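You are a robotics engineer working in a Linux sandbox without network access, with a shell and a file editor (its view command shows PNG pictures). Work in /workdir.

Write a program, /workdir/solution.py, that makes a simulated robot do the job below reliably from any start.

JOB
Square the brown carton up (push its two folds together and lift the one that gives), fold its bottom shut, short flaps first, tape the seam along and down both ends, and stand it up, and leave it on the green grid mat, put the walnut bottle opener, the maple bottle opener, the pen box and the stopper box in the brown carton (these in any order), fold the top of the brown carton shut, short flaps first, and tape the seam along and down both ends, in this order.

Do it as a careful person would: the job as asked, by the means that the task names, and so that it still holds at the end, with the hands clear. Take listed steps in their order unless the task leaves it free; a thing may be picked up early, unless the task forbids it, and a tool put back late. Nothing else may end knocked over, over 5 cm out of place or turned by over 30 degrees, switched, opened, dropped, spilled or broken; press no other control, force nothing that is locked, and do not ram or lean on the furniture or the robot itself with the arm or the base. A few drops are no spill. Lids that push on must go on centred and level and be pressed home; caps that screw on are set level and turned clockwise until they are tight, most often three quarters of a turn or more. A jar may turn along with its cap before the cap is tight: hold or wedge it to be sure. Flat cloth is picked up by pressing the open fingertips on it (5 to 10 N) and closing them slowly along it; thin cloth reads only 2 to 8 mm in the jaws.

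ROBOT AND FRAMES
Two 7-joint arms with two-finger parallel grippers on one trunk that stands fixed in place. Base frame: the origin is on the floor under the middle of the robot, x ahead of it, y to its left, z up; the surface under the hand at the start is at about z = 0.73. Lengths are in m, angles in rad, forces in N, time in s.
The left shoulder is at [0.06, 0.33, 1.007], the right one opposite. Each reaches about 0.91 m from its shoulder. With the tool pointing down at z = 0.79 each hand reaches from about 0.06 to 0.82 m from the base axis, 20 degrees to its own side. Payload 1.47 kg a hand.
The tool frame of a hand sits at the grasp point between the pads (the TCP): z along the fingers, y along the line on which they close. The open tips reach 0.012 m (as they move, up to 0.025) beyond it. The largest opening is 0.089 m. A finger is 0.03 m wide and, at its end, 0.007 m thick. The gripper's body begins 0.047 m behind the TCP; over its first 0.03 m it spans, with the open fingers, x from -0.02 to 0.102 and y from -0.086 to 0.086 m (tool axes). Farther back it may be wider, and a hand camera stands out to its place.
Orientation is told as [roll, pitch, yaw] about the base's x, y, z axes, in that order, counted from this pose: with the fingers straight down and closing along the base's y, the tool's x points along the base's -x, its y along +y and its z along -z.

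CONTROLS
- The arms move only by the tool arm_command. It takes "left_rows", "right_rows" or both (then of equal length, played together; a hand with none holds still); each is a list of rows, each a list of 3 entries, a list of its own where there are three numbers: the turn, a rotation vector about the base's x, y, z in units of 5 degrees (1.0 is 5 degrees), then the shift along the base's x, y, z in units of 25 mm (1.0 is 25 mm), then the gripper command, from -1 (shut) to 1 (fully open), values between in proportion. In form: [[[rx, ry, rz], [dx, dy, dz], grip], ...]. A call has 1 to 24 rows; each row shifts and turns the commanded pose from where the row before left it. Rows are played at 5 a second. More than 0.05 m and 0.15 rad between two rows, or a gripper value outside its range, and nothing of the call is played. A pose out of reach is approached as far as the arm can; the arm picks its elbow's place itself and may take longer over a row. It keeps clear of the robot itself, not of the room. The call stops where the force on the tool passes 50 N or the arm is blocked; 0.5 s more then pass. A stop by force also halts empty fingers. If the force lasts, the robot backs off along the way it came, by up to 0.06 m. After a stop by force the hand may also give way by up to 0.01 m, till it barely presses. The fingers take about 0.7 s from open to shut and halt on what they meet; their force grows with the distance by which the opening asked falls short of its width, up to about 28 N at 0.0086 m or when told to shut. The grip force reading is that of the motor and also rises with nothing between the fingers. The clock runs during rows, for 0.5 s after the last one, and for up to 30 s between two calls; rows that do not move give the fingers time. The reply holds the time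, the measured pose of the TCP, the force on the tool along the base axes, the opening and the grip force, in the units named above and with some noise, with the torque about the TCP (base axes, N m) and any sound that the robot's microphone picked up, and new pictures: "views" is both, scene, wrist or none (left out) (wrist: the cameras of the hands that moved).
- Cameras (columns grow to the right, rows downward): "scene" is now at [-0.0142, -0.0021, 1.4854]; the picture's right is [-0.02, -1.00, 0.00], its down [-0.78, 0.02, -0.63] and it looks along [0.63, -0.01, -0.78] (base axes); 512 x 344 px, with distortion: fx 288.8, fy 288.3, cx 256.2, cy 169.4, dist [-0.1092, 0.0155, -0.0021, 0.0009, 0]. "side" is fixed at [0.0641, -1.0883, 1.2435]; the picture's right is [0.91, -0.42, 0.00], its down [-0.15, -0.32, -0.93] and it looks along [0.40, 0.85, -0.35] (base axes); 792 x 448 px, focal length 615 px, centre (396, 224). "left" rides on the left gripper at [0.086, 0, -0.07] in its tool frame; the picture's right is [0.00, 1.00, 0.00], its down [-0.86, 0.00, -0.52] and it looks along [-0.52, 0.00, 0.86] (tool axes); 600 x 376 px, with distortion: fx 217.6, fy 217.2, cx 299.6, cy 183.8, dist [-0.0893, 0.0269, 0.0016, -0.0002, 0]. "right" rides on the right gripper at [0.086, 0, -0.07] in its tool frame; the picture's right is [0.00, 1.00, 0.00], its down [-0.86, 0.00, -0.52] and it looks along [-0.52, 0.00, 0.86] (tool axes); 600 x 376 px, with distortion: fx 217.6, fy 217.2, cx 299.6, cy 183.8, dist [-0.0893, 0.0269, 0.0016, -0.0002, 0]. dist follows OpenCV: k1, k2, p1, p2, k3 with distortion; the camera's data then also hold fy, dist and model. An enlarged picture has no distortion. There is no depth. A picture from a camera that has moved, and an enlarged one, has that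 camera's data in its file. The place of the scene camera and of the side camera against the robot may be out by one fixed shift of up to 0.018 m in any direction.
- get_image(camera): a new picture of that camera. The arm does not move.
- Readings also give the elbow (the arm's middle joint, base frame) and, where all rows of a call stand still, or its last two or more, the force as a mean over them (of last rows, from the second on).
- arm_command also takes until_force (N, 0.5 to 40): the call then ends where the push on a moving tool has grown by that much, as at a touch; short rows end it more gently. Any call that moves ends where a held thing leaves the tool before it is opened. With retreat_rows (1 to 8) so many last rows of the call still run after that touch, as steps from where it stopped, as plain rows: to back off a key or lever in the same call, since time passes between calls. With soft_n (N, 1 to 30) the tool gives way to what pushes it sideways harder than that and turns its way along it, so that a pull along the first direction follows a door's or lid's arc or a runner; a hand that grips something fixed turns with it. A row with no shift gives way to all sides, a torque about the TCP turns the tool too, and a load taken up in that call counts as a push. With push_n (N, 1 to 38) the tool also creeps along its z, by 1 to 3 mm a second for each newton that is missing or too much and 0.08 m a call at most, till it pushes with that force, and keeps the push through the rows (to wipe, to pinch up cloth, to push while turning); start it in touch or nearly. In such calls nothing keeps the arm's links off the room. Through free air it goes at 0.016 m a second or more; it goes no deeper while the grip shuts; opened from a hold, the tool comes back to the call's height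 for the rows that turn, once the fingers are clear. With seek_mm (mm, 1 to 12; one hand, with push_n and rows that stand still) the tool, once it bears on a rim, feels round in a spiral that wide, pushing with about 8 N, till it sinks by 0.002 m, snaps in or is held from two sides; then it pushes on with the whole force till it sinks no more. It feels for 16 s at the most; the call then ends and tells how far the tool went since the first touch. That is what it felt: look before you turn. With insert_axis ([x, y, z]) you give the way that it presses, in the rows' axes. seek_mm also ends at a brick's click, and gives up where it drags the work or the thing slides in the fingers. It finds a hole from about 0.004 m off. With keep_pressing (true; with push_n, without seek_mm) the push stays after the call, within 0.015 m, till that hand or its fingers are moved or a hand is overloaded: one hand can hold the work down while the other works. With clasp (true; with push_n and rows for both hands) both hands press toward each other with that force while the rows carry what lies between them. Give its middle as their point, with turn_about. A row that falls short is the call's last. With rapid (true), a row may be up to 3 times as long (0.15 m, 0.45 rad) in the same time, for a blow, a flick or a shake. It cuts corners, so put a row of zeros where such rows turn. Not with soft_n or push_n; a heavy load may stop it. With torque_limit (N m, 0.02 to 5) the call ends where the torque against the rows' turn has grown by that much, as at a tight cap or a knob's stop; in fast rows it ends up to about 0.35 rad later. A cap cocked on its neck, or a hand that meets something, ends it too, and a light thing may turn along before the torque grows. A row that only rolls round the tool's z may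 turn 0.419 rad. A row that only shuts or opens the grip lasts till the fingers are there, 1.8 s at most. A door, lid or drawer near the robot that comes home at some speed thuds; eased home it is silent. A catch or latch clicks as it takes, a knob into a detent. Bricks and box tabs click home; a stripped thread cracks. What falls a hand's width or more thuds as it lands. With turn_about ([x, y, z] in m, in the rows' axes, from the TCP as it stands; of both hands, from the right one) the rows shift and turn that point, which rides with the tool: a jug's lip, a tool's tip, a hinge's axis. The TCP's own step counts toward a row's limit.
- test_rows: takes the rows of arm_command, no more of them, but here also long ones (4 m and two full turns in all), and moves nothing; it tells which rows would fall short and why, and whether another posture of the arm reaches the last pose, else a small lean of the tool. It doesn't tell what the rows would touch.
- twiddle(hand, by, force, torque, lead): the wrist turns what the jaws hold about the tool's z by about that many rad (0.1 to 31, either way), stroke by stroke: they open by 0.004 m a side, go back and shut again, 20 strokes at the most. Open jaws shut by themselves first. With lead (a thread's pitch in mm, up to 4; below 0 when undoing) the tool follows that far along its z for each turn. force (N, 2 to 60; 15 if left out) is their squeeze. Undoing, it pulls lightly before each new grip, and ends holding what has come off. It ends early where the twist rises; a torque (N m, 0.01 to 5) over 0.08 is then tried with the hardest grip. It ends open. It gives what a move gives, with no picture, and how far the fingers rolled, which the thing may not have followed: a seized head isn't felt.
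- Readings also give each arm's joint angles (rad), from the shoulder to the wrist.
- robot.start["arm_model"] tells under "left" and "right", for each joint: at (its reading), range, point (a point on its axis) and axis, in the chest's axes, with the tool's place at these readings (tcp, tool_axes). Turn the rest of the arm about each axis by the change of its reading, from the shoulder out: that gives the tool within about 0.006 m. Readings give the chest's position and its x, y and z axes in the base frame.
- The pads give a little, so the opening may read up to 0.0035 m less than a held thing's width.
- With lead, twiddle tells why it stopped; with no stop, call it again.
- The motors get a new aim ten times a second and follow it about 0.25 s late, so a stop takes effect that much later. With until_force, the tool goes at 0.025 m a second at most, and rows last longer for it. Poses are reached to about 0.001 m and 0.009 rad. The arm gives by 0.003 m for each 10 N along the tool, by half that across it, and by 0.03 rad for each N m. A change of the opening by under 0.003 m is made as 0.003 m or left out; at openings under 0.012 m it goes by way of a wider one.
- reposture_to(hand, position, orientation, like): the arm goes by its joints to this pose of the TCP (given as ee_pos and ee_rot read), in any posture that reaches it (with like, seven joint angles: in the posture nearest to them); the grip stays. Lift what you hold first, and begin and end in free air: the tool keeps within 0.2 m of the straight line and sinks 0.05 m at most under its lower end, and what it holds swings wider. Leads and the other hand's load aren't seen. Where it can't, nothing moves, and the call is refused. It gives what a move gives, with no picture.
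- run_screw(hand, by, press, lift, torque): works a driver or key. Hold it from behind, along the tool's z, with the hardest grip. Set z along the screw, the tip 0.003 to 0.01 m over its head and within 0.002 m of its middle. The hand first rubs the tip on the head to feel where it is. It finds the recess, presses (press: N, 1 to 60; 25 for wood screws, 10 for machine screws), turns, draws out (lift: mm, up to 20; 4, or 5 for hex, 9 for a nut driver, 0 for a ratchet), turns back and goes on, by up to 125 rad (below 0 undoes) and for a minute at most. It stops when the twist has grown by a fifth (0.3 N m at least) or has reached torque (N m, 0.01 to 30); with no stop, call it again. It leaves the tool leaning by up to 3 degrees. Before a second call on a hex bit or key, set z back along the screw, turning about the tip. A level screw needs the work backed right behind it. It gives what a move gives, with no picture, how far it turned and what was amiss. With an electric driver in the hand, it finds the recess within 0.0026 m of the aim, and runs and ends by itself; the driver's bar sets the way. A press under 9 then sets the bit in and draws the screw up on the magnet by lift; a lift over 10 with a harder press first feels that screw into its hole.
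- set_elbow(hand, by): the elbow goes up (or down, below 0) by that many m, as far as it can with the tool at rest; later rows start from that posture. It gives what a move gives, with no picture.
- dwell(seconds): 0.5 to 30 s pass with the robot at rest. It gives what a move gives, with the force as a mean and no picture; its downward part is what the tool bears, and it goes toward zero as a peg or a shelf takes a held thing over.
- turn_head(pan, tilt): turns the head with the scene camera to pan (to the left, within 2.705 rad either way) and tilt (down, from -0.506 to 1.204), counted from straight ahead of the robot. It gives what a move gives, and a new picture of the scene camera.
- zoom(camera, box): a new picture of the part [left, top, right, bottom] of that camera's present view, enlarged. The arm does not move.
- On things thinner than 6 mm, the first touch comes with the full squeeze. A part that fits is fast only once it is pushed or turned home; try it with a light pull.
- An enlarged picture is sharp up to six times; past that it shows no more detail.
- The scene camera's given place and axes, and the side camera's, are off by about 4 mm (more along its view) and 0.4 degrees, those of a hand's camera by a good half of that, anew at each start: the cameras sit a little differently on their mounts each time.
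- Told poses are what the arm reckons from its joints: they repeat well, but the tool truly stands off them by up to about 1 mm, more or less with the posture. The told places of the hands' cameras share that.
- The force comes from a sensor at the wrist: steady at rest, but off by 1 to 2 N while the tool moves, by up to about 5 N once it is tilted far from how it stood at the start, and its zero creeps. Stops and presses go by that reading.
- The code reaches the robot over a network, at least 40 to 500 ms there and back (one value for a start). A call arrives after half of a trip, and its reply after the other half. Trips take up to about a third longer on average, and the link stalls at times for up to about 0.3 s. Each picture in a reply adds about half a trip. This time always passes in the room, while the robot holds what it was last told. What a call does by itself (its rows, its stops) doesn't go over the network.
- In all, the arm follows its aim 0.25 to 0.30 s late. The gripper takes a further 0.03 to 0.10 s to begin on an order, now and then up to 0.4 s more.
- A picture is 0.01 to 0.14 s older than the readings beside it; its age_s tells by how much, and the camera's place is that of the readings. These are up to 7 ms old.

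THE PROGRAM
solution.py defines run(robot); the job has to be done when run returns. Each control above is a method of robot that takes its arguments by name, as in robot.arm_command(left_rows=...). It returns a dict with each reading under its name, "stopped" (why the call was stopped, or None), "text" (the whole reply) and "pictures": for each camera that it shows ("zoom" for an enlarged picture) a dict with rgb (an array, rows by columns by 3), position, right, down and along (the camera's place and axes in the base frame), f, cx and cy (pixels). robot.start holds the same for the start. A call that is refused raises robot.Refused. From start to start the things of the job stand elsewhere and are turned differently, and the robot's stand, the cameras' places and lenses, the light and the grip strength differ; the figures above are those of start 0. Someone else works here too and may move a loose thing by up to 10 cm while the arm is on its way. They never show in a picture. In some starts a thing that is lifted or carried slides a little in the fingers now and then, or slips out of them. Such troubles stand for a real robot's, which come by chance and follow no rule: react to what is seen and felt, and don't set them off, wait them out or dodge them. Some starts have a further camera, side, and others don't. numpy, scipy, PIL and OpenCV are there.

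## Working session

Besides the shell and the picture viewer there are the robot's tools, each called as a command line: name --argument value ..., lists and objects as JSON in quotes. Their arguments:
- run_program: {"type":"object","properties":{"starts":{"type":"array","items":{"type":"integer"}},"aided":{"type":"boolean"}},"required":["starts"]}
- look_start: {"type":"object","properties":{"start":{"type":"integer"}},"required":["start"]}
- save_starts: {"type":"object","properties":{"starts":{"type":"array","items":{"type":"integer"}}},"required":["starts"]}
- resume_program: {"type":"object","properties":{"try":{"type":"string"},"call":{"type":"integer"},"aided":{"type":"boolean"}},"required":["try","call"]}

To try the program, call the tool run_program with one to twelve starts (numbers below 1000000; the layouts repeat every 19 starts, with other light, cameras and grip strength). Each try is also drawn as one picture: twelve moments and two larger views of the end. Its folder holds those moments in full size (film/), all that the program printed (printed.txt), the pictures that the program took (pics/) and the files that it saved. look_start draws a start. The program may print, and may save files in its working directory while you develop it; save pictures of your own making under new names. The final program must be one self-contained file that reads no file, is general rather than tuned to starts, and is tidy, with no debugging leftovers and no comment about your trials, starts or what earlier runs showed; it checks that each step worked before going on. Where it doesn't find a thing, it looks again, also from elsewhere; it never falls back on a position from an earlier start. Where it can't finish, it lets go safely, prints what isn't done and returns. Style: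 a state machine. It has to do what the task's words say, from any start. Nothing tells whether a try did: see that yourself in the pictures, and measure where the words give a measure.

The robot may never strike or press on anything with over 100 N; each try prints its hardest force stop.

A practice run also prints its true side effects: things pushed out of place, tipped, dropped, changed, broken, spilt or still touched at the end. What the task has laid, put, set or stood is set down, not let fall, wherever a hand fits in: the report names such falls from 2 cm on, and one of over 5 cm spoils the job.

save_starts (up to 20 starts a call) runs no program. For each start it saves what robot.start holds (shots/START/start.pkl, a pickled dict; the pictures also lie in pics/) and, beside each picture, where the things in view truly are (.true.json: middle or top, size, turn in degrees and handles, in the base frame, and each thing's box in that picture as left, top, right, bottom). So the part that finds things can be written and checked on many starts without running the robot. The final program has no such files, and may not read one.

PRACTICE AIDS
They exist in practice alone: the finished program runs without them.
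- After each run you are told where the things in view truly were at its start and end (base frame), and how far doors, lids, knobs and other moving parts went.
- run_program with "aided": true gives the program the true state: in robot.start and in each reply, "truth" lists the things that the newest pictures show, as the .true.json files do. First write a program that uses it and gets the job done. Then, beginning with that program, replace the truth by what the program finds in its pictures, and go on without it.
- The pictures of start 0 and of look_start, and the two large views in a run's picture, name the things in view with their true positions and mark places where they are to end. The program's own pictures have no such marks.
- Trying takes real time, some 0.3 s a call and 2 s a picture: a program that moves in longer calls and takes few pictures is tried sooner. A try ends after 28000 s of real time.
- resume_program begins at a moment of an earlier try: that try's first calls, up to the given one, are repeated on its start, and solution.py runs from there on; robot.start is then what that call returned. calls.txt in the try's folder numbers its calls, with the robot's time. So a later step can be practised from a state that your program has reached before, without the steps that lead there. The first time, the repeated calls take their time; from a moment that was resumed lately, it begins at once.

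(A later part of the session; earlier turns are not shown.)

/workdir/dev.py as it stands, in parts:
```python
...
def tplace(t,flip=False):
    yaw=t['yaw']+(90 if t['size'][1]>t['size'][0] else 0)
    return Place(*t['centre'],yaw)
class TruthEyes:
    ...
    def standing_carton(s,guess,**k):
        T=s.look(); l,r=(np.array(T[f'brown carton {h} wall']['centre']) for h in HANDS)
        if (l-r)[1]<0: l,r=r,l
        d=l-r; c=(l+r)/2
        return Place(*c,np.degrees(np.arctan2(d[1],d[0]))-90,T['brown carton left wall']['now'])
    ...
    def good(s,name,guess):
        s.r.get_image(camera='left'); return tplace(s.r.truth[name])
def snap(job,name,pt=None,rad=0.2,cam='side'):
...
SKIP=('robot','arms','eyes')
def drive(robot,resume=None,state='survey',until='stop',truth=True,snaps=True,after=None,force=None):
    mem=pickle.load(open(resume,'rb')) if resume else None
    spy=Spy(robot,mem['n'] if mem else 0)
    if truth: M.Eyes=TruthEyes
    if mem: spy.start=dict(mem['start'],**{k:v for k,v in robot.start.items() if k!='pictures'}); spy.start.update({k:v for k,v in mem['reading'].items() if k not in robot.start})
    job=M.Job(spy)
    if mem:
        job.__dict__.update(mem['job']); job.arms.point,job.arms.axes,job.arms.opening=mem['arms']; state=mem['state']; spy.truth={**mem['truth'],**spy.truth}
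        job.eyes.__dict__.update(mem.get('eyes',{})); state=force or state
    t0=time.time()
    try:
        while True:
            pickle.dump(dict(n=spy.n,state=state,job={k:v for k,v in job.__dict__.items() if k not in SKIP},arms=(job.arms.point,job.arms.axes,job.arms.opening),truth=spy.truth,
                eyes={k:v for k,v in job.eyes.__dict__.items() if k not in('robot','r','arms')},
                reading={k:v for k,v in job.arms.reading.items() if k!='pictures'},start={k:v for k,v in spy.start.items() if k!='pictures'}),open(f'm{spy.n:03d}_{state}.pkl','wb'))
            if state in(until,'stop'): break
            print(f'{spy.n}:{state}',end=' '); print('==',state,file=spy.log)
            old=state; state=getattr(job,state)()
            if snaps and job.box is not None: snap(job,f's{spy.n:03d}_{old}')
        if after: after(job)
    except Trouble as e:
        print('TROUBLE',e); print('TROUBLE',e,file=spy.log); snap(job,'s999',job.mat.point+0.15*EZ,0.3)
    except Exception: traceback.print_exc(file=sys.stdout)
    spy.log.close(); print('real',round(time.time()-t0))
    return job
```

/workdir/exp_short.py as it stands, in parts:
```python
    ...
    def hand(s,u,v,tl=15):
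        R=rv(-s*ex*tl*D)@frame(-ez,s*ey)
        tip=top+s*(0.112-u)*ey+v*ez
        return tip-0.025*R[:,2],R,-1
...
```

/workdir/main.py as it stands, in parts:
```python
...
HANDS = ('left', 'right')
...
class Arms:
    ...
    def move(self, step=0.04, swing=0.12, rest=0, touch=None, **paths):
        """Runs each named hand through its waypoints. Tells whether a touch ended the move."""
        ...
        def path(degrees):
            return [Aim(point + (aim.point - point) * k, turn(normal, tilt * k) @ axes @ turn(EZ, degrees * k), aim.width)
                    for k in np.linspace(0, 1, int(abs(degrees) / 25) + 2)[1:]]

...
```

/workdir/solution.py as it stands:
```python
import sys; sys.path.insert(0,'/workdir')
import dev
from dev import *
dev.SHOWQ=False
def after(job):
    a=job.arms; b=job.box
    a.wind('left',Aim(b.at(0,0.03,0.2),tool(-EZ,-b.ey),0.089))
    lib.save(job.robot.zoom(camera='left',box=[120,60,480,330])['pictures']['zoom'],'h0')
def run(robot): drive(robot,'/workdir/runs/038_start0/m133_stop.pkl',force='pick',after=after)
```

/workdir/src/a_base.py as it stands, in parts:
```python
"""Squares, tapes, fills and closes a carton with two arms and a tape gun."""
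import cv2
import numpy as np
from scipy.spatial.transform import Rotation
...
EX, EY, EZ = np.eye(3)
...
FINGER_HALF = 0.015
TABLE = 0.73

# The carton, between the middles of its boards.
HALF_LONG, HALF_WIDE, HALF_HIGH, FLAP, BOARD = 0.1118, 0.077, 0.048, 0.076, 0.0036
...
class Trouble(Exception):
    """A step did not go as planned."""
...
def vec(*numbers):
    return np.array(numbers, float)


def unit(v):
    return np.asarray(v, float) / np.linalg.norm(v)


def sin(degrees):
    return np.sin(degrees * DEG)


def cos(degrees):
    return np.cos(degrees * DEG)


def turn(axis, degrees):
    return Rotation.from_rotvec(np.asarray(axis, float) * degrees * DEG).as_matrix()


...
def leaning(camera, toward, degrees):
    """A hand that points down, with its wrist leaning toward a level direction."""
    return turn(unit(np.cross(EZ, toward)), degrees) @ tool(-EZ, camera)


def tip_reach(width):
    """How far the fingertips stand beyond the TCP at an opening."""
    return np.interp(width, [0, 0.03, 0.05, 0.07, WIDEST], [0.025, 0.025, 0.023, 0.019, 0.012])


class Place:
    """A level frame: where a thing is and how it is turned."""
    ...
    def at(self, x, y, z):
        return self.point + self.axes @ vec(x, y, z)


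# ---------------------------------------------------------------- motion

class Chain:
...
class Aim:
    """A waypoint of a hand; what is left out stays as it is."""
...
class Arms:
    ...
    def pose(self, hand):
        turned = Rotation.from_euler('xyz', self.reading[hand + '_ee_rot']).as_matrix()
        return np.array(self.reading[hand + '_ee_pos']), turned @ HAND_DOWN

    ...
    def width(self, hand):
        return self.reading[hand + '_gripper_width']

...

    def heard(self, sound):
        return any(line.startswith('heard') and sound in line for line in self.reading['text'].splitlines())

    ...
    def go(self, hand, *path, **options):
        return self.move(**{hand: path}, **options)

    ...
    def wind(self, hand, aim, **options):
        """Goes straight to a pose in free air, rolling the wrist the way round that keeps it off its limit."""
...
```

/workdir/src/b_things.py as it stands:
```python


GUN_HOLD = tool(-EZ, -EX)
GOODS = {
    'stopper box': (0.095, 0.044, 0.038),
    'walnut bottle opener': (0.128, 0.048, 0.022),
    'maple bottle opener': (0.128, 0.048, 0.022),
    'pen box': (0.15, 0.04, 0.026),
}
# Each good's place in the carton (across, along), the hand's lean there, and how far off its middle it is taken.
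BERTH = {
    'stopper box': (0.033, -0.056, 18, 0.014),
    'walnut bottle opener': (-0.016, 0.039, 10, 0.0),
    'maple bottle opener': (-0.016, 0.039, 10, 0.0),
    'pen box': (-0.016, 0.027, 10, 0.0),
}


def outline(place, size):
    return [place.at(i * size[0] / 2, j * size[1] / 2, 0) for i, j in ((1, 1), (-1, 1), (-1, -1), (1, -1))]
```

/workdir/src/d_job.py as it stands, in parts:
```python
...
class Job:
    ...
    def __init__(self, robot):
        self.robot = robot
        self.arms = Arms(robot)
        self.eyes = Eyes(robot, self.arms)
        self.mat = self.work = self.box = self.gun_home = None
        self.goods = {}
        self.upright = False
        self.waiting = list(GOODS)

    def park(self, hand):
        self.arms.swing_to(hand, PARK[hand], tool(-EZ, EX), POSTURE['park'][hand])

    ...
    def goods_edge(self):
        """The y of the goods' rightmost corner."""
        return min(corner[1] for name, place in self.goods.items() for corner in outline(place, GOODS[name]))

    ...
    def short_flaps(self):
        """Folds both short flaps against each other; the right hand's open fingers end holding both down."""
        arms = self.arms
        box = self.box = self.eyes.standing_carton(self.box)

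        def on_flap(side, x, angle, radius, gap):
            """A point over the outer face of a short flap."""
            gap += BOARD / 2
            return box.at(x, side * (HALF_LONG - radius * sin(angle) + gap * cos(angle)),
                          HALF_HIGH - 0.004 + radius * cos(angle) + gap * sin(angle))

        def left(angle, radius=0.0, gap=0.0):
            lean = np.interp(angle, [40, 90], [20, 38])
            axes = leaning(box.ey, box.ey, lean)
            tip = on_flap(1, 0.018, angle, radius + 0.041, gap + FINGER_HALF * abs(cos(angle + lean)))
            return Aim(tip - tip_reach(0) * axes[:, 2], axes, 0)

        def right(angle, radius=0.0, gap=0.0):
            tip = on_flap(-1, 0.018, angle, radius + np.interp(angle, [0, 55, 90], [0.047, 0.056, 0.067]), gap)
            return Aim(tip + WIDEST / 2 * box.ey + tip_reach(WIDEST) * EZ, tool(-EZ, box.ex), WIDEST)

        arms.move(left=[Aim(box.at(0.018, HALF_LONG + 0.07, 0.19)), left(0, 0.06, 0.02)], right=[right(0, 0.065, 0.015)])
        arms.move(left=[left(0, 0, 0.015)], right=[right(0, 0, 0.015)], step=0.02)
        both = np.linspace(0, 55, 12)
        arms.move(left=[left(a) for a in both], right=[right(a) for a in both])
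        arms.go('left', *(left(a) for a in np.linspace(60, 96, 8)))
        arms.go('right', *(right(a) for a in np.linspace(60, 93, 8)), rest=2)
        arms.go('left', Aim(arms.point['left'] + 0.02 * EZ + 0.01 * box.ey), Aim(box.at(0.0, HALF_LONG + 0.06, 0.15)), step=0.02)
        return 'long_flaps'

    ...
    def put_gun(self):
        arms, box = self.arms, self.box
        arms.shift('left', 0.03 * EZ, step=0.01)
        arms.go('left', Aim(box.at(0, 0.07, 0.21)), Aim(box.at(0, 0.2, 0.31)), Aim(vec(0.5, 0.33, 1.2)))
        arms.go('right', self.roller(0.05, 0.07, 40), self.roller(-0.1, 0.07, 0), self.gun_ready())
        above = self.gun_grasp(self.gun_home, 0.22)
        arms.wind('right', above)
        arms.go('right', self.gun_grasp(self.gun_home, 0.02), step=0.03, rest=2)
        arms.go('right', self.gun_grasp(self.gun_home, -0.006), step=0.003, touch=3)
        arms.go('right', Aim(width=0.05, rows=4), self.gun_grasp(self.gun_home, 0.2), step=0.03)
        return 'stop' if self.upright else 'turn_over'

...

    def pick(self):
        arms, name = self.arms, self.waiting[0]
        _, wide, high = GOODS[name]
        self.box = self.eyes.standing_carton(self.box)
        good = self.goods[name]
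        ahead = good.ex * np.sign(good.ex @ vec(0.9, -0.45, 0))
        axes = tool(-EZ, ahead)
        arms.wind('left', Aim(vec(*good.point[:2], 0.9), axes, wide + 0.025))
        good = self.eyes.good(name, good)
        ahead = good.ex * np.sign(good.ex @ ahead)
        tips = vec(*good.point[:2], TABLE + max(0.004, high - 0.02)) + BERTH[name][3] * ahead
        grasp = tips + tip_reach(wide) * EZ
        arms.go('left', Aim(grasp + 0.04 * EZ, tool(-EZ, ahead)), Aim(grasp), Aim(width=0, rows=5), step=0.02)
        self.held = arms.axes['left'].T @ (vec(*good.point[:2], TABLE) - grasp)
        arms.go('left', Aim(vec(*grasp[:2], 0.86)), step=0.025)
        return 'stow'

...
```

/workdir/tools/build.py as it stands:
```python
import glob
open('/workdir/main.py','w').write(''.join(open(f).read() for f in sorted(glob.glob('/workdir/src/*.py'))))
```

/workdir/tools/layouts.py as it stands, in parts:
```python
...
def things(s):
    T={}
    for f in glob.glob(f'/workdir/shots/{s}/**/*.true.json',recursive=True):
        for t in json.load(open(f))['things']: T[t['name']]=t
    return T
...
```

```bash
cd /workdir && cat > tmp/t.py <<'E'
from tools.plan import *
from tools.layouts import things
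for s in range(19):
    T=things(s); m=T['green grid mat']['top']
    o=f"{s} mat{m[:2]} "
    for n in GOODS:
        t=T.get(n)
        if t: o+=f"{n[:3]}({t['centre'][0]:.2f},{t['centre'][1]:.2f},{(t['yaw']+(90 if t['size'][1]>t['size'][0] else 0)+90)%180-90:.0f}) "
    t=T.get('red tape gun'); c=T['brown carton']
    print(o,t and f"gun({t['centre'][0]:.2f},{t['centre'][1]:.2f},{t['yaw']:.0f})",f"c({c['centre'][0]:.2f},{c['centre'][1]:.2f},{c['yaw']+90:.0f})")
E
tools/py tmp/t.py 2>&1 | tail -19
```

```text
0 mat[0.588, -0.16] sto(0.69,0.11,45) wal(0.51,0.10,12) map(0.49,0.26,79) pen(0.64,0.28,-46)  None c(0.53,-0.11,21)
1 mat[0.538, -0.21] sto(0.74,0.12,75) wal(0.48,0.09,23) map(0.51,0.24,63) pen(0.65,0.09,85)  gun(0.61,-0.56,12) c(0.49,-0.11,16)
2 mat[0.638, -0.26] sto(0.70,-0.00,33) wal(0.57,0.01,0) map(0.60,0.14,88) pen(0.74,0.13,6)  None c(0.64,-0.18,0)
3 mat[0.538, -0.11] sto(0.69,0.18,59) wal(0.50,0.16,9) map(0.47,0.26,-3) pen(0.60,0.20,-90)  None c(0.53,-0.03,22)
4 mat[0.538, -0.06] sto(0.69,0.27,58) wal(0.47,0.20,0) map(0.43,0.37,2) pen(0.60,0.26,-90)  None c(0.54,0.01,0)
5 mat[0.538, -0.21] sto(0.71,0.17,7) wal(0.45,0.06,8) map(0.45,0.19,-81) pen(0.64,0.09,16)  None c(0.54,-0.14,0)
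6 mat[0.538, -0.21] sto(0.83,0.03,-12) wal(0.47,0.09,-64) map(0.46,0.24,80) pen(0.57,0.11,-77)  gun(0.54,-0.48,-4) c(0.55,-0.13,23)
7 mat[0.638, -0.11] sto(0.73,0.17,47) wal(0.55,0.14,-10) map(0.49,0.26,86) pen(0.70,0.33,-32)  gun(0.65,-0.44,-17) c(0.66,-0.11,16)
8 mat[0.588, -0.16] sto(0.58,0.29,-58) wal(0.64,0.10,-81) map(0.47,0.16,-89) pen(0.72,0.28,-12)  None c(0.51,-0.08,12)
9 mat[0.538, -0.26] sto(0.70,0.08,81) wal(0.47,0.02,-4) map(0.51,0.13,72) pen(0.62,0.04,-90)  None c(0.55,-0.20,-4)
10 mat[0.488, -0.06] sto(0.66,0.24,-25) wal(0.43,0.19,-16) map(0.41,0.33,-65) pen(0.55,0.26,-90)  gun(0.51,-0.37,5) c(0.49,0.01,0)
11 mat[0.538, -0.06] sto(0.76,0.28,-48) wal(0.47,0.20,0) map(0.62,0.26,-36) pen(0.46,0.37,-6)  None c(0.54,0.01,0)
12 mat[0.538, -0.26] sto(0.74,0.03,7) wal(0.47,0.01,0) map(0.48,0.14,54) pen(0.60,0.06,-90)  gun(0.56,-0.57,5) c(0.54,-0.18,0)
13 mat[0.588, -0.11] sto(0.79,0.20,59) wal(0.51,0.17,-31) map(0.49,0.31,29) pen(0.67,0.28,85)  None c(0.57,-0.08,-20)
14 mat[0.538, -0.21] sto(0.72,0.21,49) wal(0.54,0.04,-8) map(0.53,0.18,-17) pen(0.70,0.05,-16)  gun(0.57,-0.50,30) c(0.59,-0.15,3)
15 mat[0.588, -0.21] sto(0.77,0.15,-45) wal(0.58,0.14,86) map(0.49,0.17,-71) pen(0.65,0.10,-90)  None c(0.59,-0.14,0)
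16 mat[0.538, -0.16] sto(0.84,0.06,-1) wal(0.45,0.08,-35) map(0.54,0.32,-85) pen(0.73,0.13,82)  None c(0.51,-0.20,8)
17 mat[0.538, -0.21] sto(0.68,0.03,-78) wal(0.44,0.07,-15) map(0.44,0.17,10) pen(0.61,0.16,14)  None c(0.56,-0.14,-10)
18 mat[0.638, -0.16] sto(0.52,0.27,-86) wal(0.51,0.11,-81) map(0.62,0.18,-73) pen(0.78,0.11,86)  None c(0.57,-0.18,2)
```

```bash
cd /workdir
python3 - <<'E'
p='src/b_things.py'; s=open(p).read()
i=s.index("GOODS = {"); j=s.index("def outline")
s=s[:i]+'''
# A good's size; its berth in the carton; where along it and at what pitch it is held; the hand's roll in the berth.
Good = namedtuple('Good', 'size berth offset pitch roll')
GOODS = {
    'maple bottle opener': Good((0.128, 0.048, 0.022), (-0.016, -0.039), -0.033, 15, 10),
    'stopper box': Good((0.095, 0.044, 0.038), (0.033, 0.056), 0.014, 0, -18),
    'walnut bottle opener': Good((0.128, 0.048, 0.022), (-0.016, -0.039), -0.033, 15, 10),
    'pen box': Good((0.15, 0.04, 0.026), (-0.016, -0.028), -0.026, 15, 10),
}


'''+s[j:]
open(p,'w').write(s)
p='src/a_base.py'; s=open(p).read()
s=s.replace("import cv2\n","from collections import namedtuple\nfrom itertools import product\n\nimport cv2\n")
s=s.replace('''    def heard(self, sound):''','''    def spare_reach(self, hand, aim):
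        """How much farther from the shoulder the wrist could be in a pose."""
        return REACH - np.linalg.norm(aim.point - WRIST * aim.axes[:, 2] - self.chain[hand].points[1])

    def heard(self, sound):''')
s=s.replace("TABLE = 0.73\n","WRIST, REACH = 0.247, 0.705\nTABLE = 0.73\n")
s=s.replace('''        return self.point + self.axes @ vec(x, y, z)
''','''        return self.point + self.axes @ vec(x, y, z)

    def local(self, points):
        return (points - self.point) @ self.axes
''')
open(p,'w').write(s)
p='src/d_job.py'; s=open(p).read()
s=s.replace("outline(place, GOODS[name])","outline(place, GOODS[name].size)")
i=s.index("    def pick(self)")
s=s[:i]+'''    def grip_on(self, name, place, way, pitch, roll):
        """The left hand's pose round a good, with its camera toward one of the good's ends."""
        good = GOODS[name]
        _, wide, high = good.size
        ahead = way * place.ex
        axes = turn(ahead, roll) @ leaning(ahead, -ahead, pitch)
        lowest = max(0.003, high - 0.02 - 0.03 * sin(pitch) - wide * abs(sin(roll)))
        level = lowest + FINGER_HALF * sin(pitch) + (wide / 2 + 0.007) * abs(sin(roll))
        tips = vec(*place.point[:2], TABLE + level) + good.offset * ahead
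        return Aim(tips - tip_reach(wide) * axes[:, 2], axes, wide + 0.022)

    def room_at_carton(self, aim):
        """The gap between the standing carton and a hand in a pose."""
        half = aim.width / 2 + 0.0415
        corners = vec(*([x, y, -0.06] for x in (-0.02, 0.02) for y in (-half, half)),
                      [0.102, 0.025, -0.07], [0.102, -0.025, -0.07], [-0.0625, 0, -0.115], [0, 0.052, -0.12], [0, -0.052, -0.12])
        seen = np.abs(self.box.local(aim.point + corners @ aim.axes.T)[:, :2]) - (HALF_WIDE, HALF_LONG)
        return seen.max(axis=1).min() - 0.005

    def best_grip(self, name, place, pitches, rolls):
        """The way, pitch and roll of the plainest grip that the arm reaches, or None."""
        back = unit((self.arms.chain['left'].points[1] - place.point) * (1, 1, 0))

        def merit(choice):
            aim = self.grip_on(name, place, *choice)
            if self.arms.spare_reach('left', aim) < 0.005 or choice[0] * place.ex @ back > cos(35):
                return -np.inf
            return (1000 * min(self.room_at_carton(aim), 0.012) + 100 * min(self.arms.spare_reach('left', aim), 0.04)
                    - 0.5 * abs(choice[2]) - 0.1 * choice[1] - choice[0] * place.ex @ back)

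        choice = max(product((1, -1), pitches, rolls), key=merit)
        return None if merit(choice) == -np.inf else choice

    def pick(self):
        arms, name = self.arms, self.waiting[0]
        place = self.goods[name]
        choice = self.best_grip(name, place, [GOODS[name].pitch], (0, 7, -7))
        direct = choice is not None
        choice = choice or self.best_grip(name, place, (15, 25, 35, 45), (0, 7, -7, 14, -14))
        if choice is None:
            raise Trouble(f'the {name} is out of reach')
        grip = self.grip_on(name, place, *choice)
        arms.wind('left', Aim(self.hub(), grip.axes, grip.width))
        arms.go('left', Aim(grip.point - 0.12 * grip.axes[:, 2]))
        place = self.goods[name] = self.eyes.good(name, place)
        grip = self.grip_on(name, place, *choice)
        arms.go('left', Aim(grip.point - 0.04 * grip.axes[:, 2], grip.axes), grip, Aim(width=0, rows=5), step=0.02)
        self.held = grip.axes.T @ (vec(*place.point[:2], TABLE) - grip.point)
        self.spot = self.spot or place
        self.choice = choice
        arms.go('left', Aim(grip.point + 0.03 * EZ), Aim(grip.point + 0.07 * EZ - 0.04 * grip.axes[:, 2]), step=0.025)
        arms.go('left', Aim(self.hub()))
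        return 'stow' if direct else 'fetch'

    def hub(self):
        """A point in free air beside the carton."""
        return vec(self.box.point[0] - 0.03, self.box.point[1] + 0.33, 0.98)

    def set_down(self, point):
        arms = self.arms
        arms.go('left', Aim(point + 0.008 * EZ), step=0.015, rest=2)
        arms.go('left', Aim(point - 0.008 * EZ), step=0.002, touch=2.5)
        arms.go('left', Aim(width=arms.width('left') + 0.009, rows=4))

    def fetch(self):
        """Lays a good that was out of easy reach where the first one lay."""
        arms, name = self.arms, self.waiting[0]
        way, pitch, _ = self.choice
        place = Place(*self.spot.point, self.spot.yaw + (0 if way * self.spot.ex @ vec(0.9, -0.4, 0) > 0 else 180))
        grip = self.grip_on(name, place, way, pitch, 0)
        arms.wind('left', Aim(grip.point + 0.14 * EZ, grip.axes))
        self.set_down(grip.point)
        arms.go('left', Aim(grip.point - 0.12 * grip.axes[:, 2]), step=0.025)
        self.goods[name] = place
        return 'pick'

    def stow(self):
        arms, name = self.arms, self.waiting[0]
        good = GOODS[name]
        box = self.box = self.eyes.standing_carton(self.box)

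        def axes(pitch, roll):
            return turn(box.ey, roll) @ leaning(-box.ey, box.ey, pitch)

        under = sum(other.size[2] for key, other in GOODS.items()
                    if key not in self.waiting and other.berth[1] * good.berth[1] > 0)
        level = -HALF_HIGH + 1.5 * BOARD + under + good.size[1] / 2 * abs(sin(good.roll))
        berth = axes(good.pitch, good.roll)
        down = box.at(*good.berth, level) - berth @ self.held
        along = min(0.02, box.local(down)[1])
        way_in = [Aim(box.at(0, along, 0.205), axes(26, 0)), Aim(box.at(0, along, 0.105), axes(17, 0)),
                  Aim(down + 0.03 * EZ, berth)]
        arms.wind('left', Aim(self.hub(), way_in[0].axes))
        arms.go('left', way_in[0])
        arms.go('left', *way_in[1:], step=0.015, swing=0.06)
        self.set_down(down)
        arms.go('left', Aim(arms.point['left'] - 0.012 * berth[:, 2]), *way_in[::-1], step=0.015, swing=0.06)
        arms.go('left', Aim(self.hub()))
        self.waiting.pop(0)
        if self.waiting:
            return 'pick'
        return 'stop'
'''
s=s.replace("self.mat = self.work = self.box = self.gun_home = None","self.mat = self.work = self.box = self.gun_home = self.spot = None")
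open(p,'w').write(s)
p='dev.py'; s=open(p).read()
s=s.replace("s.r.get_image(camera='left'); return tplace(s.r.truth[name])","s.r.get_image(camera='left'); p=tplace(s.r.truth[name]); return Place(*p.point,guess.yaw+(p.yaw-guess.yaw+90)%180-90)")
s=s.replace("state=force or state","state=force or state; job.__dict__.update(patch or {})").replace("force=None","force=None,patch=None")
open(p,'w').write(s)
E
python3 tools/build.py; sed -i "s/force='pick',/force='pick',patch=dict(waiting=list(GOODS)),/" solution.py
cat > tmp/t.py <<'E'
from tools.plan import *
from tools.layouts import things
import dev
print(CH['left'].points[:3])
for s in range(19):
    T=things(s); m=T['green grid mat']['top']; j=job()
    j.goods={n:dev.tplace(T[n]) for n in GOODS}
    j.box=Place(np.clip(0.55,m[0]-0.04,m[0]+0.04),np.clip(-0.15,m[1]-0.04,min(m[1]+0.09,j.goods_edge()-0.145)),0.78,15)
    o=f'{s} {j.box.point[:2]} '
    for n,p in j.goods.items():
        c=j.best_grip(n,p,[GOODS[n].pitch],(0,7,-7)); f=''
        if c is None: c=j.best_grip(n,p,(15,25,35,45),(0,7,-7,14,-14)); f='F'
        o+=f'{n[:3]}{f}{c}'.replace(' ','')+('' if c is None or j.room_at_carton(j.grip_on(n,p,*c))>0.012 else '!%.3f'%j.room_at_carton(j.grip_on(n,p,*c)))+' '
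    print(o)
E
tools/py tmp/t.py
```

```text
[[0.0601 0.3299 1.007 ]
 [0.0601 0.3299 1.007 ]
 [0.0112 0.3708 1.293 ]]
0 [ 0.55 -0.15] map(1,15,0) sto(1,0,0) wal(-1,15,0) pen(-1,15,0) 
1 [ 0.55 -0.15] map(-1,15,0) sto(-1,0,-7) wal(1,15,0) pen(1,15,0) 
2 [ 0.598  -0.1923] map(1,15,0) sto(-1,0,7)!-0.010 wal(1,15,0) pen(-1,15,0) 
3 [ 0.55 -0.15] map(1,15,0) sto(-1,0,0) wal(1,15,0) pen(1,15,0) 
4 [ 0.55 -0.1 ] map(1,15,0) sto(-1,0,0) wal(1,15,0) pen(1,15,0) 
5 [ 0.55 -0.15] map(1,15,0) sto(1,0,0) wal(-1,15,0) pen(1,15,0) 
6 [ 0.55 -0.15] map(1,15,0) stoF(1,45,0) wal(1,15,0) pen(1,15,0) 
7 [ 0.598 -0.15 ] map(-1,15,0) sto(1,0,0) wal(1,15,0) pen(1,15,0) 
8 [ 0.55 -0.15] map(1,15,0) sto(1,0,0) wal(1,15,0) pen(1,15,0) 
9 [ 0.55  -0.179] map(-1,15,0) sto(-1,0,0) wal(1,15,0) pen(1,15,0) 
10 [ 0.528 -0.1  ] map(-1,15,0) sto(1,0,0) wal(-1,15,0) pen(1,15,0) 
11 [ 0.55 -0.1 ] map(1,15,0) sto(-1,0,0) wal(1,15,0) pen(1,15,0) 
12 [ 0.55 -0.17] map(-1,15,0) stoF(-1,25,0) wal(1,15,-7) pen(1,15,0) 
13 [ 0.55 -0.15] map(-1,15,0) stoF(1,15,-7) wal(1,15,0) pen(1,15,0) 
14 [ 0.55 -0.15] map(-1,15,0) sto(-1,0,0) wal(1,15,0) pen(1,15,0) 
15 [ 0.55 -0.15] map(1,15,0) stoF(1,25,0) wal(-1,15,0) pen(1,15,0) 
16 [ 0.55 -0.15] map(-1,15,0) stoF(-1,45,0) wal(1,15,0) pen(-1,15,0) 
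17 [ 0.55  -0.165] map(1,15,0) sto(-1,0,0) wal(1,15,0) pen(-1,15,0) 
18 [ 0.598 -0.15 ] map(-1,15,0) sto(1,0,0) wal(1,15,0) penF(1,15,14) 
```

resume_program --try "038_start0" --call 133 --aided true

```text
start 0: the program ran to its end; ended at 528 s after 71 calls; force stops 0; side effects: none; picture: runs/040_start0/film.png
truly, at the start (base frame, m): brown carton middle [0.532, -0.108, 0.732], turned -69.0 degrees; green grid mat top [0.588, -0.16, 0.73], turned -90.0 degrees; walnut bottle opener middle [0.511, 0.105, 0.741], turned 102.0 degrees; brown carton inside top [0.493, -0.123, 0.808], turned -69.0 degrees; maple bottle opener middle [0.489, 0.262, 0.741], turned -11.0 degrees; pen box middle [0.639, 0.276, 0.743], turned 44.0 degrees; stopper box middle [0.688, 0.111, 0.749], turned 45.0 degrees; brown carton back bottom flap middle [0.506, -0.279, 0.741], turned to 0.0 degrees (shut 90.0, open 0.0); brown carton right bottom flap middle [0.522, -0.31, 0.734], turned to -0.0 degrees (shut 90.0, open 0.0); brown carton back wall middle [0.586, -0.247, 0.741], turned to 178.0 degrees (shut 90.0, open 0.0); brown carton front bottom flap middle [0.452, -0.139, 0.732], turned to 0.0 degrees (shut 90.0, open 0.0); brown carton left bottom flap middle [0.443, -0.105, 0.738], turned to 0.0 degrees (shut 90.0, open 0.0); brown carton right wall middle [0.599, -0.28, 0.734], turned to 2.0 degrees (shut 90.0, open 0.0); brown carton left wall middle [0.52, -0.075, 0.738], turned to 2.0 degrees (shut 90.0, open 0.0); brown carton back top flap middle [0.667, -0.216, 0.741], turned to 0.0 degrees (shut 90.0, open 0.0); brown carton right top flap middle [0.676, -0.25, 0.734], turned to -0.0 degrees (shut 90.0, open 0.0)
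truly, at the end (base frame, m): brown carton middle [0.623, -0.13, 0.78], turned -75.0 degrees; green grid mat top [0.588, -0.16, 0.73], turned -90.0 degrees; walnut bottle opener middle [0.546, -0.189, 0.77], turned 14.0 degrees; maple bottle opener middle [0.544, -0.191, 0.748], turned -167.0 degrees; pen box middle [0.542, -0.177, 0.794], turned 14.0 degrees; stopper box middle [0.565, -0.083, 0.756], turned -75.0 degrees; brown carton front top flap middle [0.623, -0.129, 0.866], turned to -1.0 degrees (shut 90.0, open 0.0); brown carton back top flap middle [0.474, -0.169, 0.866], turned to -1.0 degrees (shut 90.0, open 0.0); brown carton left top flap middle [0.52, -0.04, 0.862], turned to -1.1 degrees (shut 90.0, open 0.0); brown carton right top flap middle [0.577, -0.257, 0.862], turned to 0.6 degrees (shut 90.0, open 0.0); brown carton left wall middle [0.52, -0.041, 0.78], turned to 89.8 degrees (shut 90.0, open 0.0); brown carton back wall middle [0.474, -0.169, 0.78], turned to 90.2 degrees (shut 90.0, open 0.0); brown carton right wall middle [0.577, -0.257, 0.78], turned to 89.8 degrees (shut 90.0, open 0.0); brown carton left bottom flap middle [0.53, -0.078, 0.735], turned to 89.7 degrees (shut 90.0, open 0.0); brown carton front bottom flap middle [0.586, -0.139, 0.732], turned to 90.0 degrees (shut 90.0, open 0.0); brown carton back bottom flap middle [0.511, -0.159, 0.732], turned to 90.0 degrees (shut 90.0, open 0.0)
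truly, parts that move: brown carton back bottom flap turns from 90 (shut) to 0 (open) degrees: 0 at the start, 0 to 90.1 on the way, 90 at the end; brown carton right bottom flap turns from 90 (shut) to 0 (open) degrees: -0 at the start, -0 to 89.8 on the way, 89.7 at the end; brown carton back wall turns from 90 (shut) to 0 (open) degrees: 178 at the start, 90.2 to 178 on the way, 90.2 at the end; brown carton front bottom flap turns from 90 (shut) to 0 (open) degrees: 0 at the start, 0 to 90.1 on the way, 90 at the end; brown carton left bottom flap turns from 90 (shut) to 0 (open) degrees: 0 at the start, 0 to 89.8 on the way, 89.7 at the end; brown carton right wall turns from 90 (shut) to 0 (open) degrees: 2 at the start, 2 to 89.8 on the way, 89.8 at the end; brown carton left wall turns from 90 (shut) to 0 (open) degrees: 2 at the start, 2 to 89.8 on the way, 89.8 at the end; brown carton back top flap turns from 90 (shut) to 0 (open) degrees: 0 at the start, -1 to 1 on the way, -1 at the end
133:pick 140:stow 151:pick 158:stow 168:pick 175:stow 185:pick 192:stow real 117
```

```bash
cd /workdir && W=250 tools/lg | sed 's/bb90 fb90 lb89 lw89 rb89//; s/stopped in row.*/STOP/' | grep -E 'c\[|STOP|TROU|!J|=='
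```

```text
== pick
134 pick:703 t364 L[0.521 0.181 0.982] F[0.5 0.9 0.1] w70 ? c[0.623, -0.13, 0.78] y-75.0 t90
== stow
144 stow:754 t387 L[0.548 -0.149 0.986] F[0.2 0.6 -0.7] w40  map[-1, -42, 245]/0/11 c[0.623, -0.13, 0.78] y-75.0 t90
145 stow:755 t391 L[0.537 -0.153 0.802] F[0.1 0.2 -0.6] w40  map[-15, -39, 53]/0/10 c[0.623, -0.13, 0.78] y-75.0 t90
146 set_down:721 t393 L[0.537 -0.153 0.78] F[0.0 0.1 -0.6] w40  map[-15, -39, 31]/0/10 c[0.623, -0.13, 0.78] y-75.0 t90
147 set_down:722 t395 L[0.537 -0.153 0.77] F[0.2 0.1 0.6] w40  map[-15, -39, 22]/0/10 c[0.623, -0.13, 0.78] y-75.0 t90 STOP
148 set_down:723 t397 L[0.537 -0.153 0.77] F[0.4 0.2 0.0] w48  map[-15, -39, 18]/-1/0 c[0.623, -0.13, 0.78] y-75.0 t90
149 stow:757 t401 L[0.548 -0.149 0.985] F[0.2 0.3 -0.1] w48  map[-16, -39, 18]/-1/0 c[0.623, -0.13, 0.78] y-75.0 t90
== pick
== stow
161 stow:754 t431 L[0.543 -0.13 0.984] F[-0.4 0.6 -0.9] w43  map[-16, -39, 18]/-1/0 sto[0, 26, 226]/0/26 c[0.623, -0.13, 0.78] y-75.0 t90
162 stow:755 t435 L[0.557 -0.103 0.814] F[0.2 0.9 -1.0] w43  map[-16, -39, 18]/-1/0 sto[28, 59, 61]/0/18 c[0.623, -0.13, 0.78] y-75.0 t90
163 set_down:721 t437 L[0.557 -0.103 0.792] F[-0.1 0.7 -0.7] w43  map[-16, -39, 18]/-1/0 sto[27, 60, 39]/0/18 c[0.623, -0.13, 0.78] y-75.0 t90
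164 set_down:722 t438 L[0.557 -0.103 0.784] F[-0.3 0.8 0.2] w43  map[-16, -39, 18]/-1/0 sto[28, 60, 32]/0/18 c[0.623, -0.13, 0.78] y-75.0 t90 STOP
165 set_down:723 t440 L[0.557 -0.103 0.784] F[0.4 0.8 0.3] w53  map[-15, -39, 18]/-1/0 sto[31, 60, 29]/-1/10 c[0.623, -0.13, 0.78] y-75.0 t90
166 stow:757 t445 L[0.543 -0.131 0.985] F[0.0 0.4 0.3] w52  map[-15, -39, 18]/-1/0 sto[33, 60, 26]/-1/0 c[0.623, -0.13, 0.78] y-75.0 t90
== pick
== stow
178 stow:754 t471 L[0.55 -0.15 0.987] F[-0.2 0.3 -0.8] w48  map[-15, -39, 18]/-1/0 sto[33, 60, 26]/-1/0 wal[1, -42, 246]/0/11 c[0.623, -0.13, 0.78] y-75.0 t90
179 stow:755 t475 L[0.539 -0.153 0.823] F[-0.4 0.4 -0.8] w48  map[-15, -39, 18]/-1/0 sto[33, 60, 26]/-1/0 wal[-14, -39, 75]/0/10 c[0.623, -0.13, 0.78] y-75.0 t90
180 set_down:721 t477 L[0.538 -0.153 0.802] F[0.0 0.4 -0.8] w48  map[-15, -39, 18]/-1/0 sto[33, 60, 26]/-1/0 wal[-14, -39, 53]/0/10 c[0.623, -0.13, 0.78] y-75.0 t90
181 set_down:722 t479 L[0.538 -0.153 0.792] F[-0.1 0.3 0.4] w48  map[-15, -39, 18]/-1/1 sto[33, 60, 26]/-1/0 wal[-14, -39, 43]/0/10 c[0.623, -0.13, 0.78] y-75.0 t90 STOP
182 set_down:723 t481 L[0.538 -0.153 0.792] F[0.9 1.0 -0.5] w57  map[-15, -39, 18]/-1/0 sto[32, 60, 26]/-1/0 wal[-14, -39, 40]/0/0 c[0.622, -0.13, 0.78] y-75.0 t90
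183 stow:757 t485 L[0.549 -0.15 0.985] F[-0.1 0.2 -0.2] w57  map[-15, -39, 18]/-1/0 sto[32, 61, 26]/-1/0 wal[-14, -38, 40]/0/0 c[0.623, -0.13, 0.78] y-75.0 t90
== pick
== stow
195 stow:754 t508 L[0.548 -0.143 0.985] F[-0.5 0.2 -0.8] w39  map[-15, -39, 18]/-1/0 sto[32, 61, 26]/-1/0 wal[-14, -38, 40]/0/0 pen[1, -27, 245]/-1/11 c[0.623, -0.13, 0.78] y-75.0 t90
196 stow:755 t510 L[0.537 -0.146 0.845] F[-0.3 0.2 -0.4] w39  map[-15, -39, 18]/-1/0 sto[32, 61, 26]/-1/0 wal[-14, -38, 40]/0/0 pen[-14, -25, 99]/-1/10 c[0.623, -0.13, 0.78] y-75.0 t90
197 set_down:721 t513 L[0.538 -0.146 0.823] F[0.4 0.4 -0.9] w39  map[-15, -39, 18]/-1/0 sto[32, 61, 26]/-1/0 wal[-14, -38, 40]/0/0 pen[-13, -26, 76]/-1/10 c[0.623, -0.13, 0.78] y-75.0 t90
198 set_down:722 t515 L[0.538 -0.147 0.813] F[-0.3 0.1 0.4] w39  map[-15, -38, 18]/-2/0 sto[33, 60, 26]/0/0 wal[-13, -38, 40]/-1/0 pen[-13, -26, 67]/-1/10 c[0.623, -0.13, 0.78] y-75.0 t90 STOP
199 set_down:723 t517 L[0.538 -0.146 0.813] F[-0.5 0.3 0.3] w48  map[-15, -38, 18]/-2/2 sto[33, 60, 26]/0/0 wal[-13, -37, 40]/-1/2 pen[-13, -24, 64]/-1/2 c[0.623, -0.13, 0.78] y-75.0 t90
```

View /workdir/runs/040_start0/h0.png

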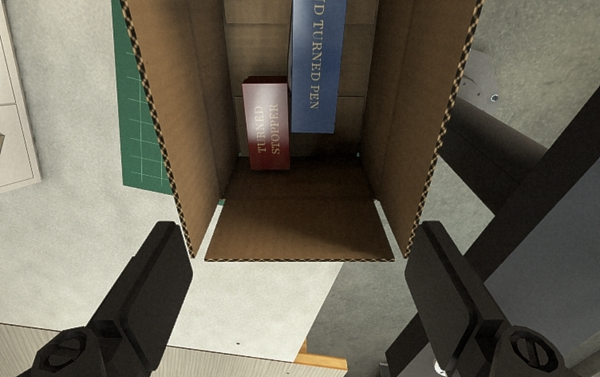

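```bash
cd /workdir
python3 - <<'E'
p='src/b_things.py'; s=open(p).read()
s=s.replace("(0.033, 0.056)","(0.034, 0.052)")
open(p,'w').write(s)
p='src/d_job.py'; s=open(p).read()
s=s.replace('''            return 'pick'
        return 'stop'
''','''            return 'pick'
        return 'short_flaps'
''')
s=s.replace('''        arms.move(left=[Aim(box.at(0.018, HALF_LONG + 0.07, 0.19)), left(0, 0.06, 0.02)], right=[right(0, 0.065, 0.015)])
''','''        arms.wind('left', Aim(box.at(0.018, HALF_LONG + 0.06, 0.19), left(0).axes, 0))
        arms.wind('right', right(0, 0.1, 0.015))
        arms.move(left=[left(0, 0.06, 0.02)], right=[right(0, 0.065, 0.015)])
''')
s=s.replace("return 'stop' if self.upright else 'turn_over'","return 'finish' if self.upright else 'turn_over'")
s+='''
    def finish(self):
        for hand in HANDS:
            self.park(hand)
        return 'stop'
'''
open(p,'w').write(s)
E
python3 tools/build.py; ls runs/040_start0/*stop*.pkl
cat > solution.py <<'E'
import sys,glob; sys.path.insert(0,'/workdir')
import dev
from dev import *
dev.SHOWQ=True
def run(robot): drive(robot,glob.glob('/workdir/runs/040_start0/m*_stop.pkl')[0],force='short_flaps')
E
```

```text
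runs/040_start0/m202_stop.pkl
```

resume_program --try "040_start0" --call 202 --aided true

```text
start 0: the program ran to its end; ended at 736 s after 78 calls; force stops 0; side effects: none; picture: runs/041_start0/film.png
truly, at the start (base frame, m): brown carton middle [0.532, -0.108, 0.732], turned -69.0 degrees; green grid mat top [0.588, -0.16, 0.73], turned -90.0 degrees; walnut bottle opener middle [0.511, 0.105, 0.741], turned 102.0 degrees; brown carton inside top [0.493, -0.123, 0.808], turned -69.0 degrees; maple bottle opener middle [0.489, 0.262, 0.741], turned -11.0 degrees; pen box middle [0.639, 0.276, 0.743], turned 44.0 degrees; stopper box middle [0.688, 0.111, 0.749], turned 45.0 degrees; brown carton back bottom flap middle [0.506, -0.279, 0.741], turned to 0.0 degrees (shut 90.0, open 0.0); brown carton right bottom flap middle [0.522, -0.31, 0.734], turned to -0.0 degrees (shut 90.0, open 0.0); brown carton back wall middle [0.586, -0.247, 0.741], turned to 178.0 degrees (shut 90.0, open 0.0); brown carton front bottom flap middle [0.452, -0.139, 0.732], turned to 0.0 degrees (shut 90.0, open 0.0); brown carton left bottom flap middle [0.443, -0.105, 0.738], turned to 0.0 degrees (shut 90.0, open 0.0); brown carton right wall middle [0.599, -0.28, 0.734], turned to 2.0 degrees (shut 90.0, open 0.0); brown carton left wall middle [0.52, -0.075, 0.738], turned to 2.0 degrees (shut 90.0, open 0.0); brown carton back top flap middle [0.667, -0.216, 0.741], turned to 0.0 degrees (shut 90.0, open 0.0); brown carton right top flap middle [0.676, -0.25, 0.734], turned to -0.0 degrees (shut 90.0, open 0.0)
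truly, at the end (base frame, m): brown carton middle [0.622, -0.129, 0.78], turned -75.0 degrees; walnut bottle opener middle [0.545, -0.185, 0.77], turned 15.0 degrees; maple bottle opener middle [0.543, -0.188, 0.748], turned -166.0 degrees; pen box middle [0.54, -0.172, 0.793], turned 14.0 degrees
truly, parts that move: brown carton back bottom flap turns from 90 (shut) to 0 (open) degrees: 0 at the start, 0 to 90.1 on the way, 90 at the end; brown carton right bottom flap turns from 90 (shut) to 0 (open) degrees: -0 at the start, -0 to 89.8 on the way, 89.7 at the end; brown carton back wall turns from 90 (shut) to 0 (open) degrees: 178 at the start, 90.2 to 178 on the way, 90.2 at the end; brown carton front bottom flap turns from 90 (shut) to 0 (open) degrees: 0 at the start, 0 to 90.1 on the way, 89.9 at the end; brown carton left bottom flap turns from 90 (shut) to 0 (open) degrees: 0 at the start, 0 to 89.8 on the way, 89.7 at the end; brown carton right wall turns from 90 (shut) to 0 (open) degrees: 2 at the start, 2 to 89.8 on the way, 89.8 at the end; brown carton left wall turns from 90 (shut) to 0 (open) degrees: 2 at the start, 2 to 89.8 on the way, 89.8 at the end; brown carton back top flap turns from 90 (shut) to 0 (open) degrees: 0 at the start, -1 to 90.3 on the way, 90.2 at the end
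202:short_flaps 213:long_flaps 222:shut 228:take_gun 234:first_end 251:seam 256:last_end 262:down_end 268:put_gun 277:finish real 203
```

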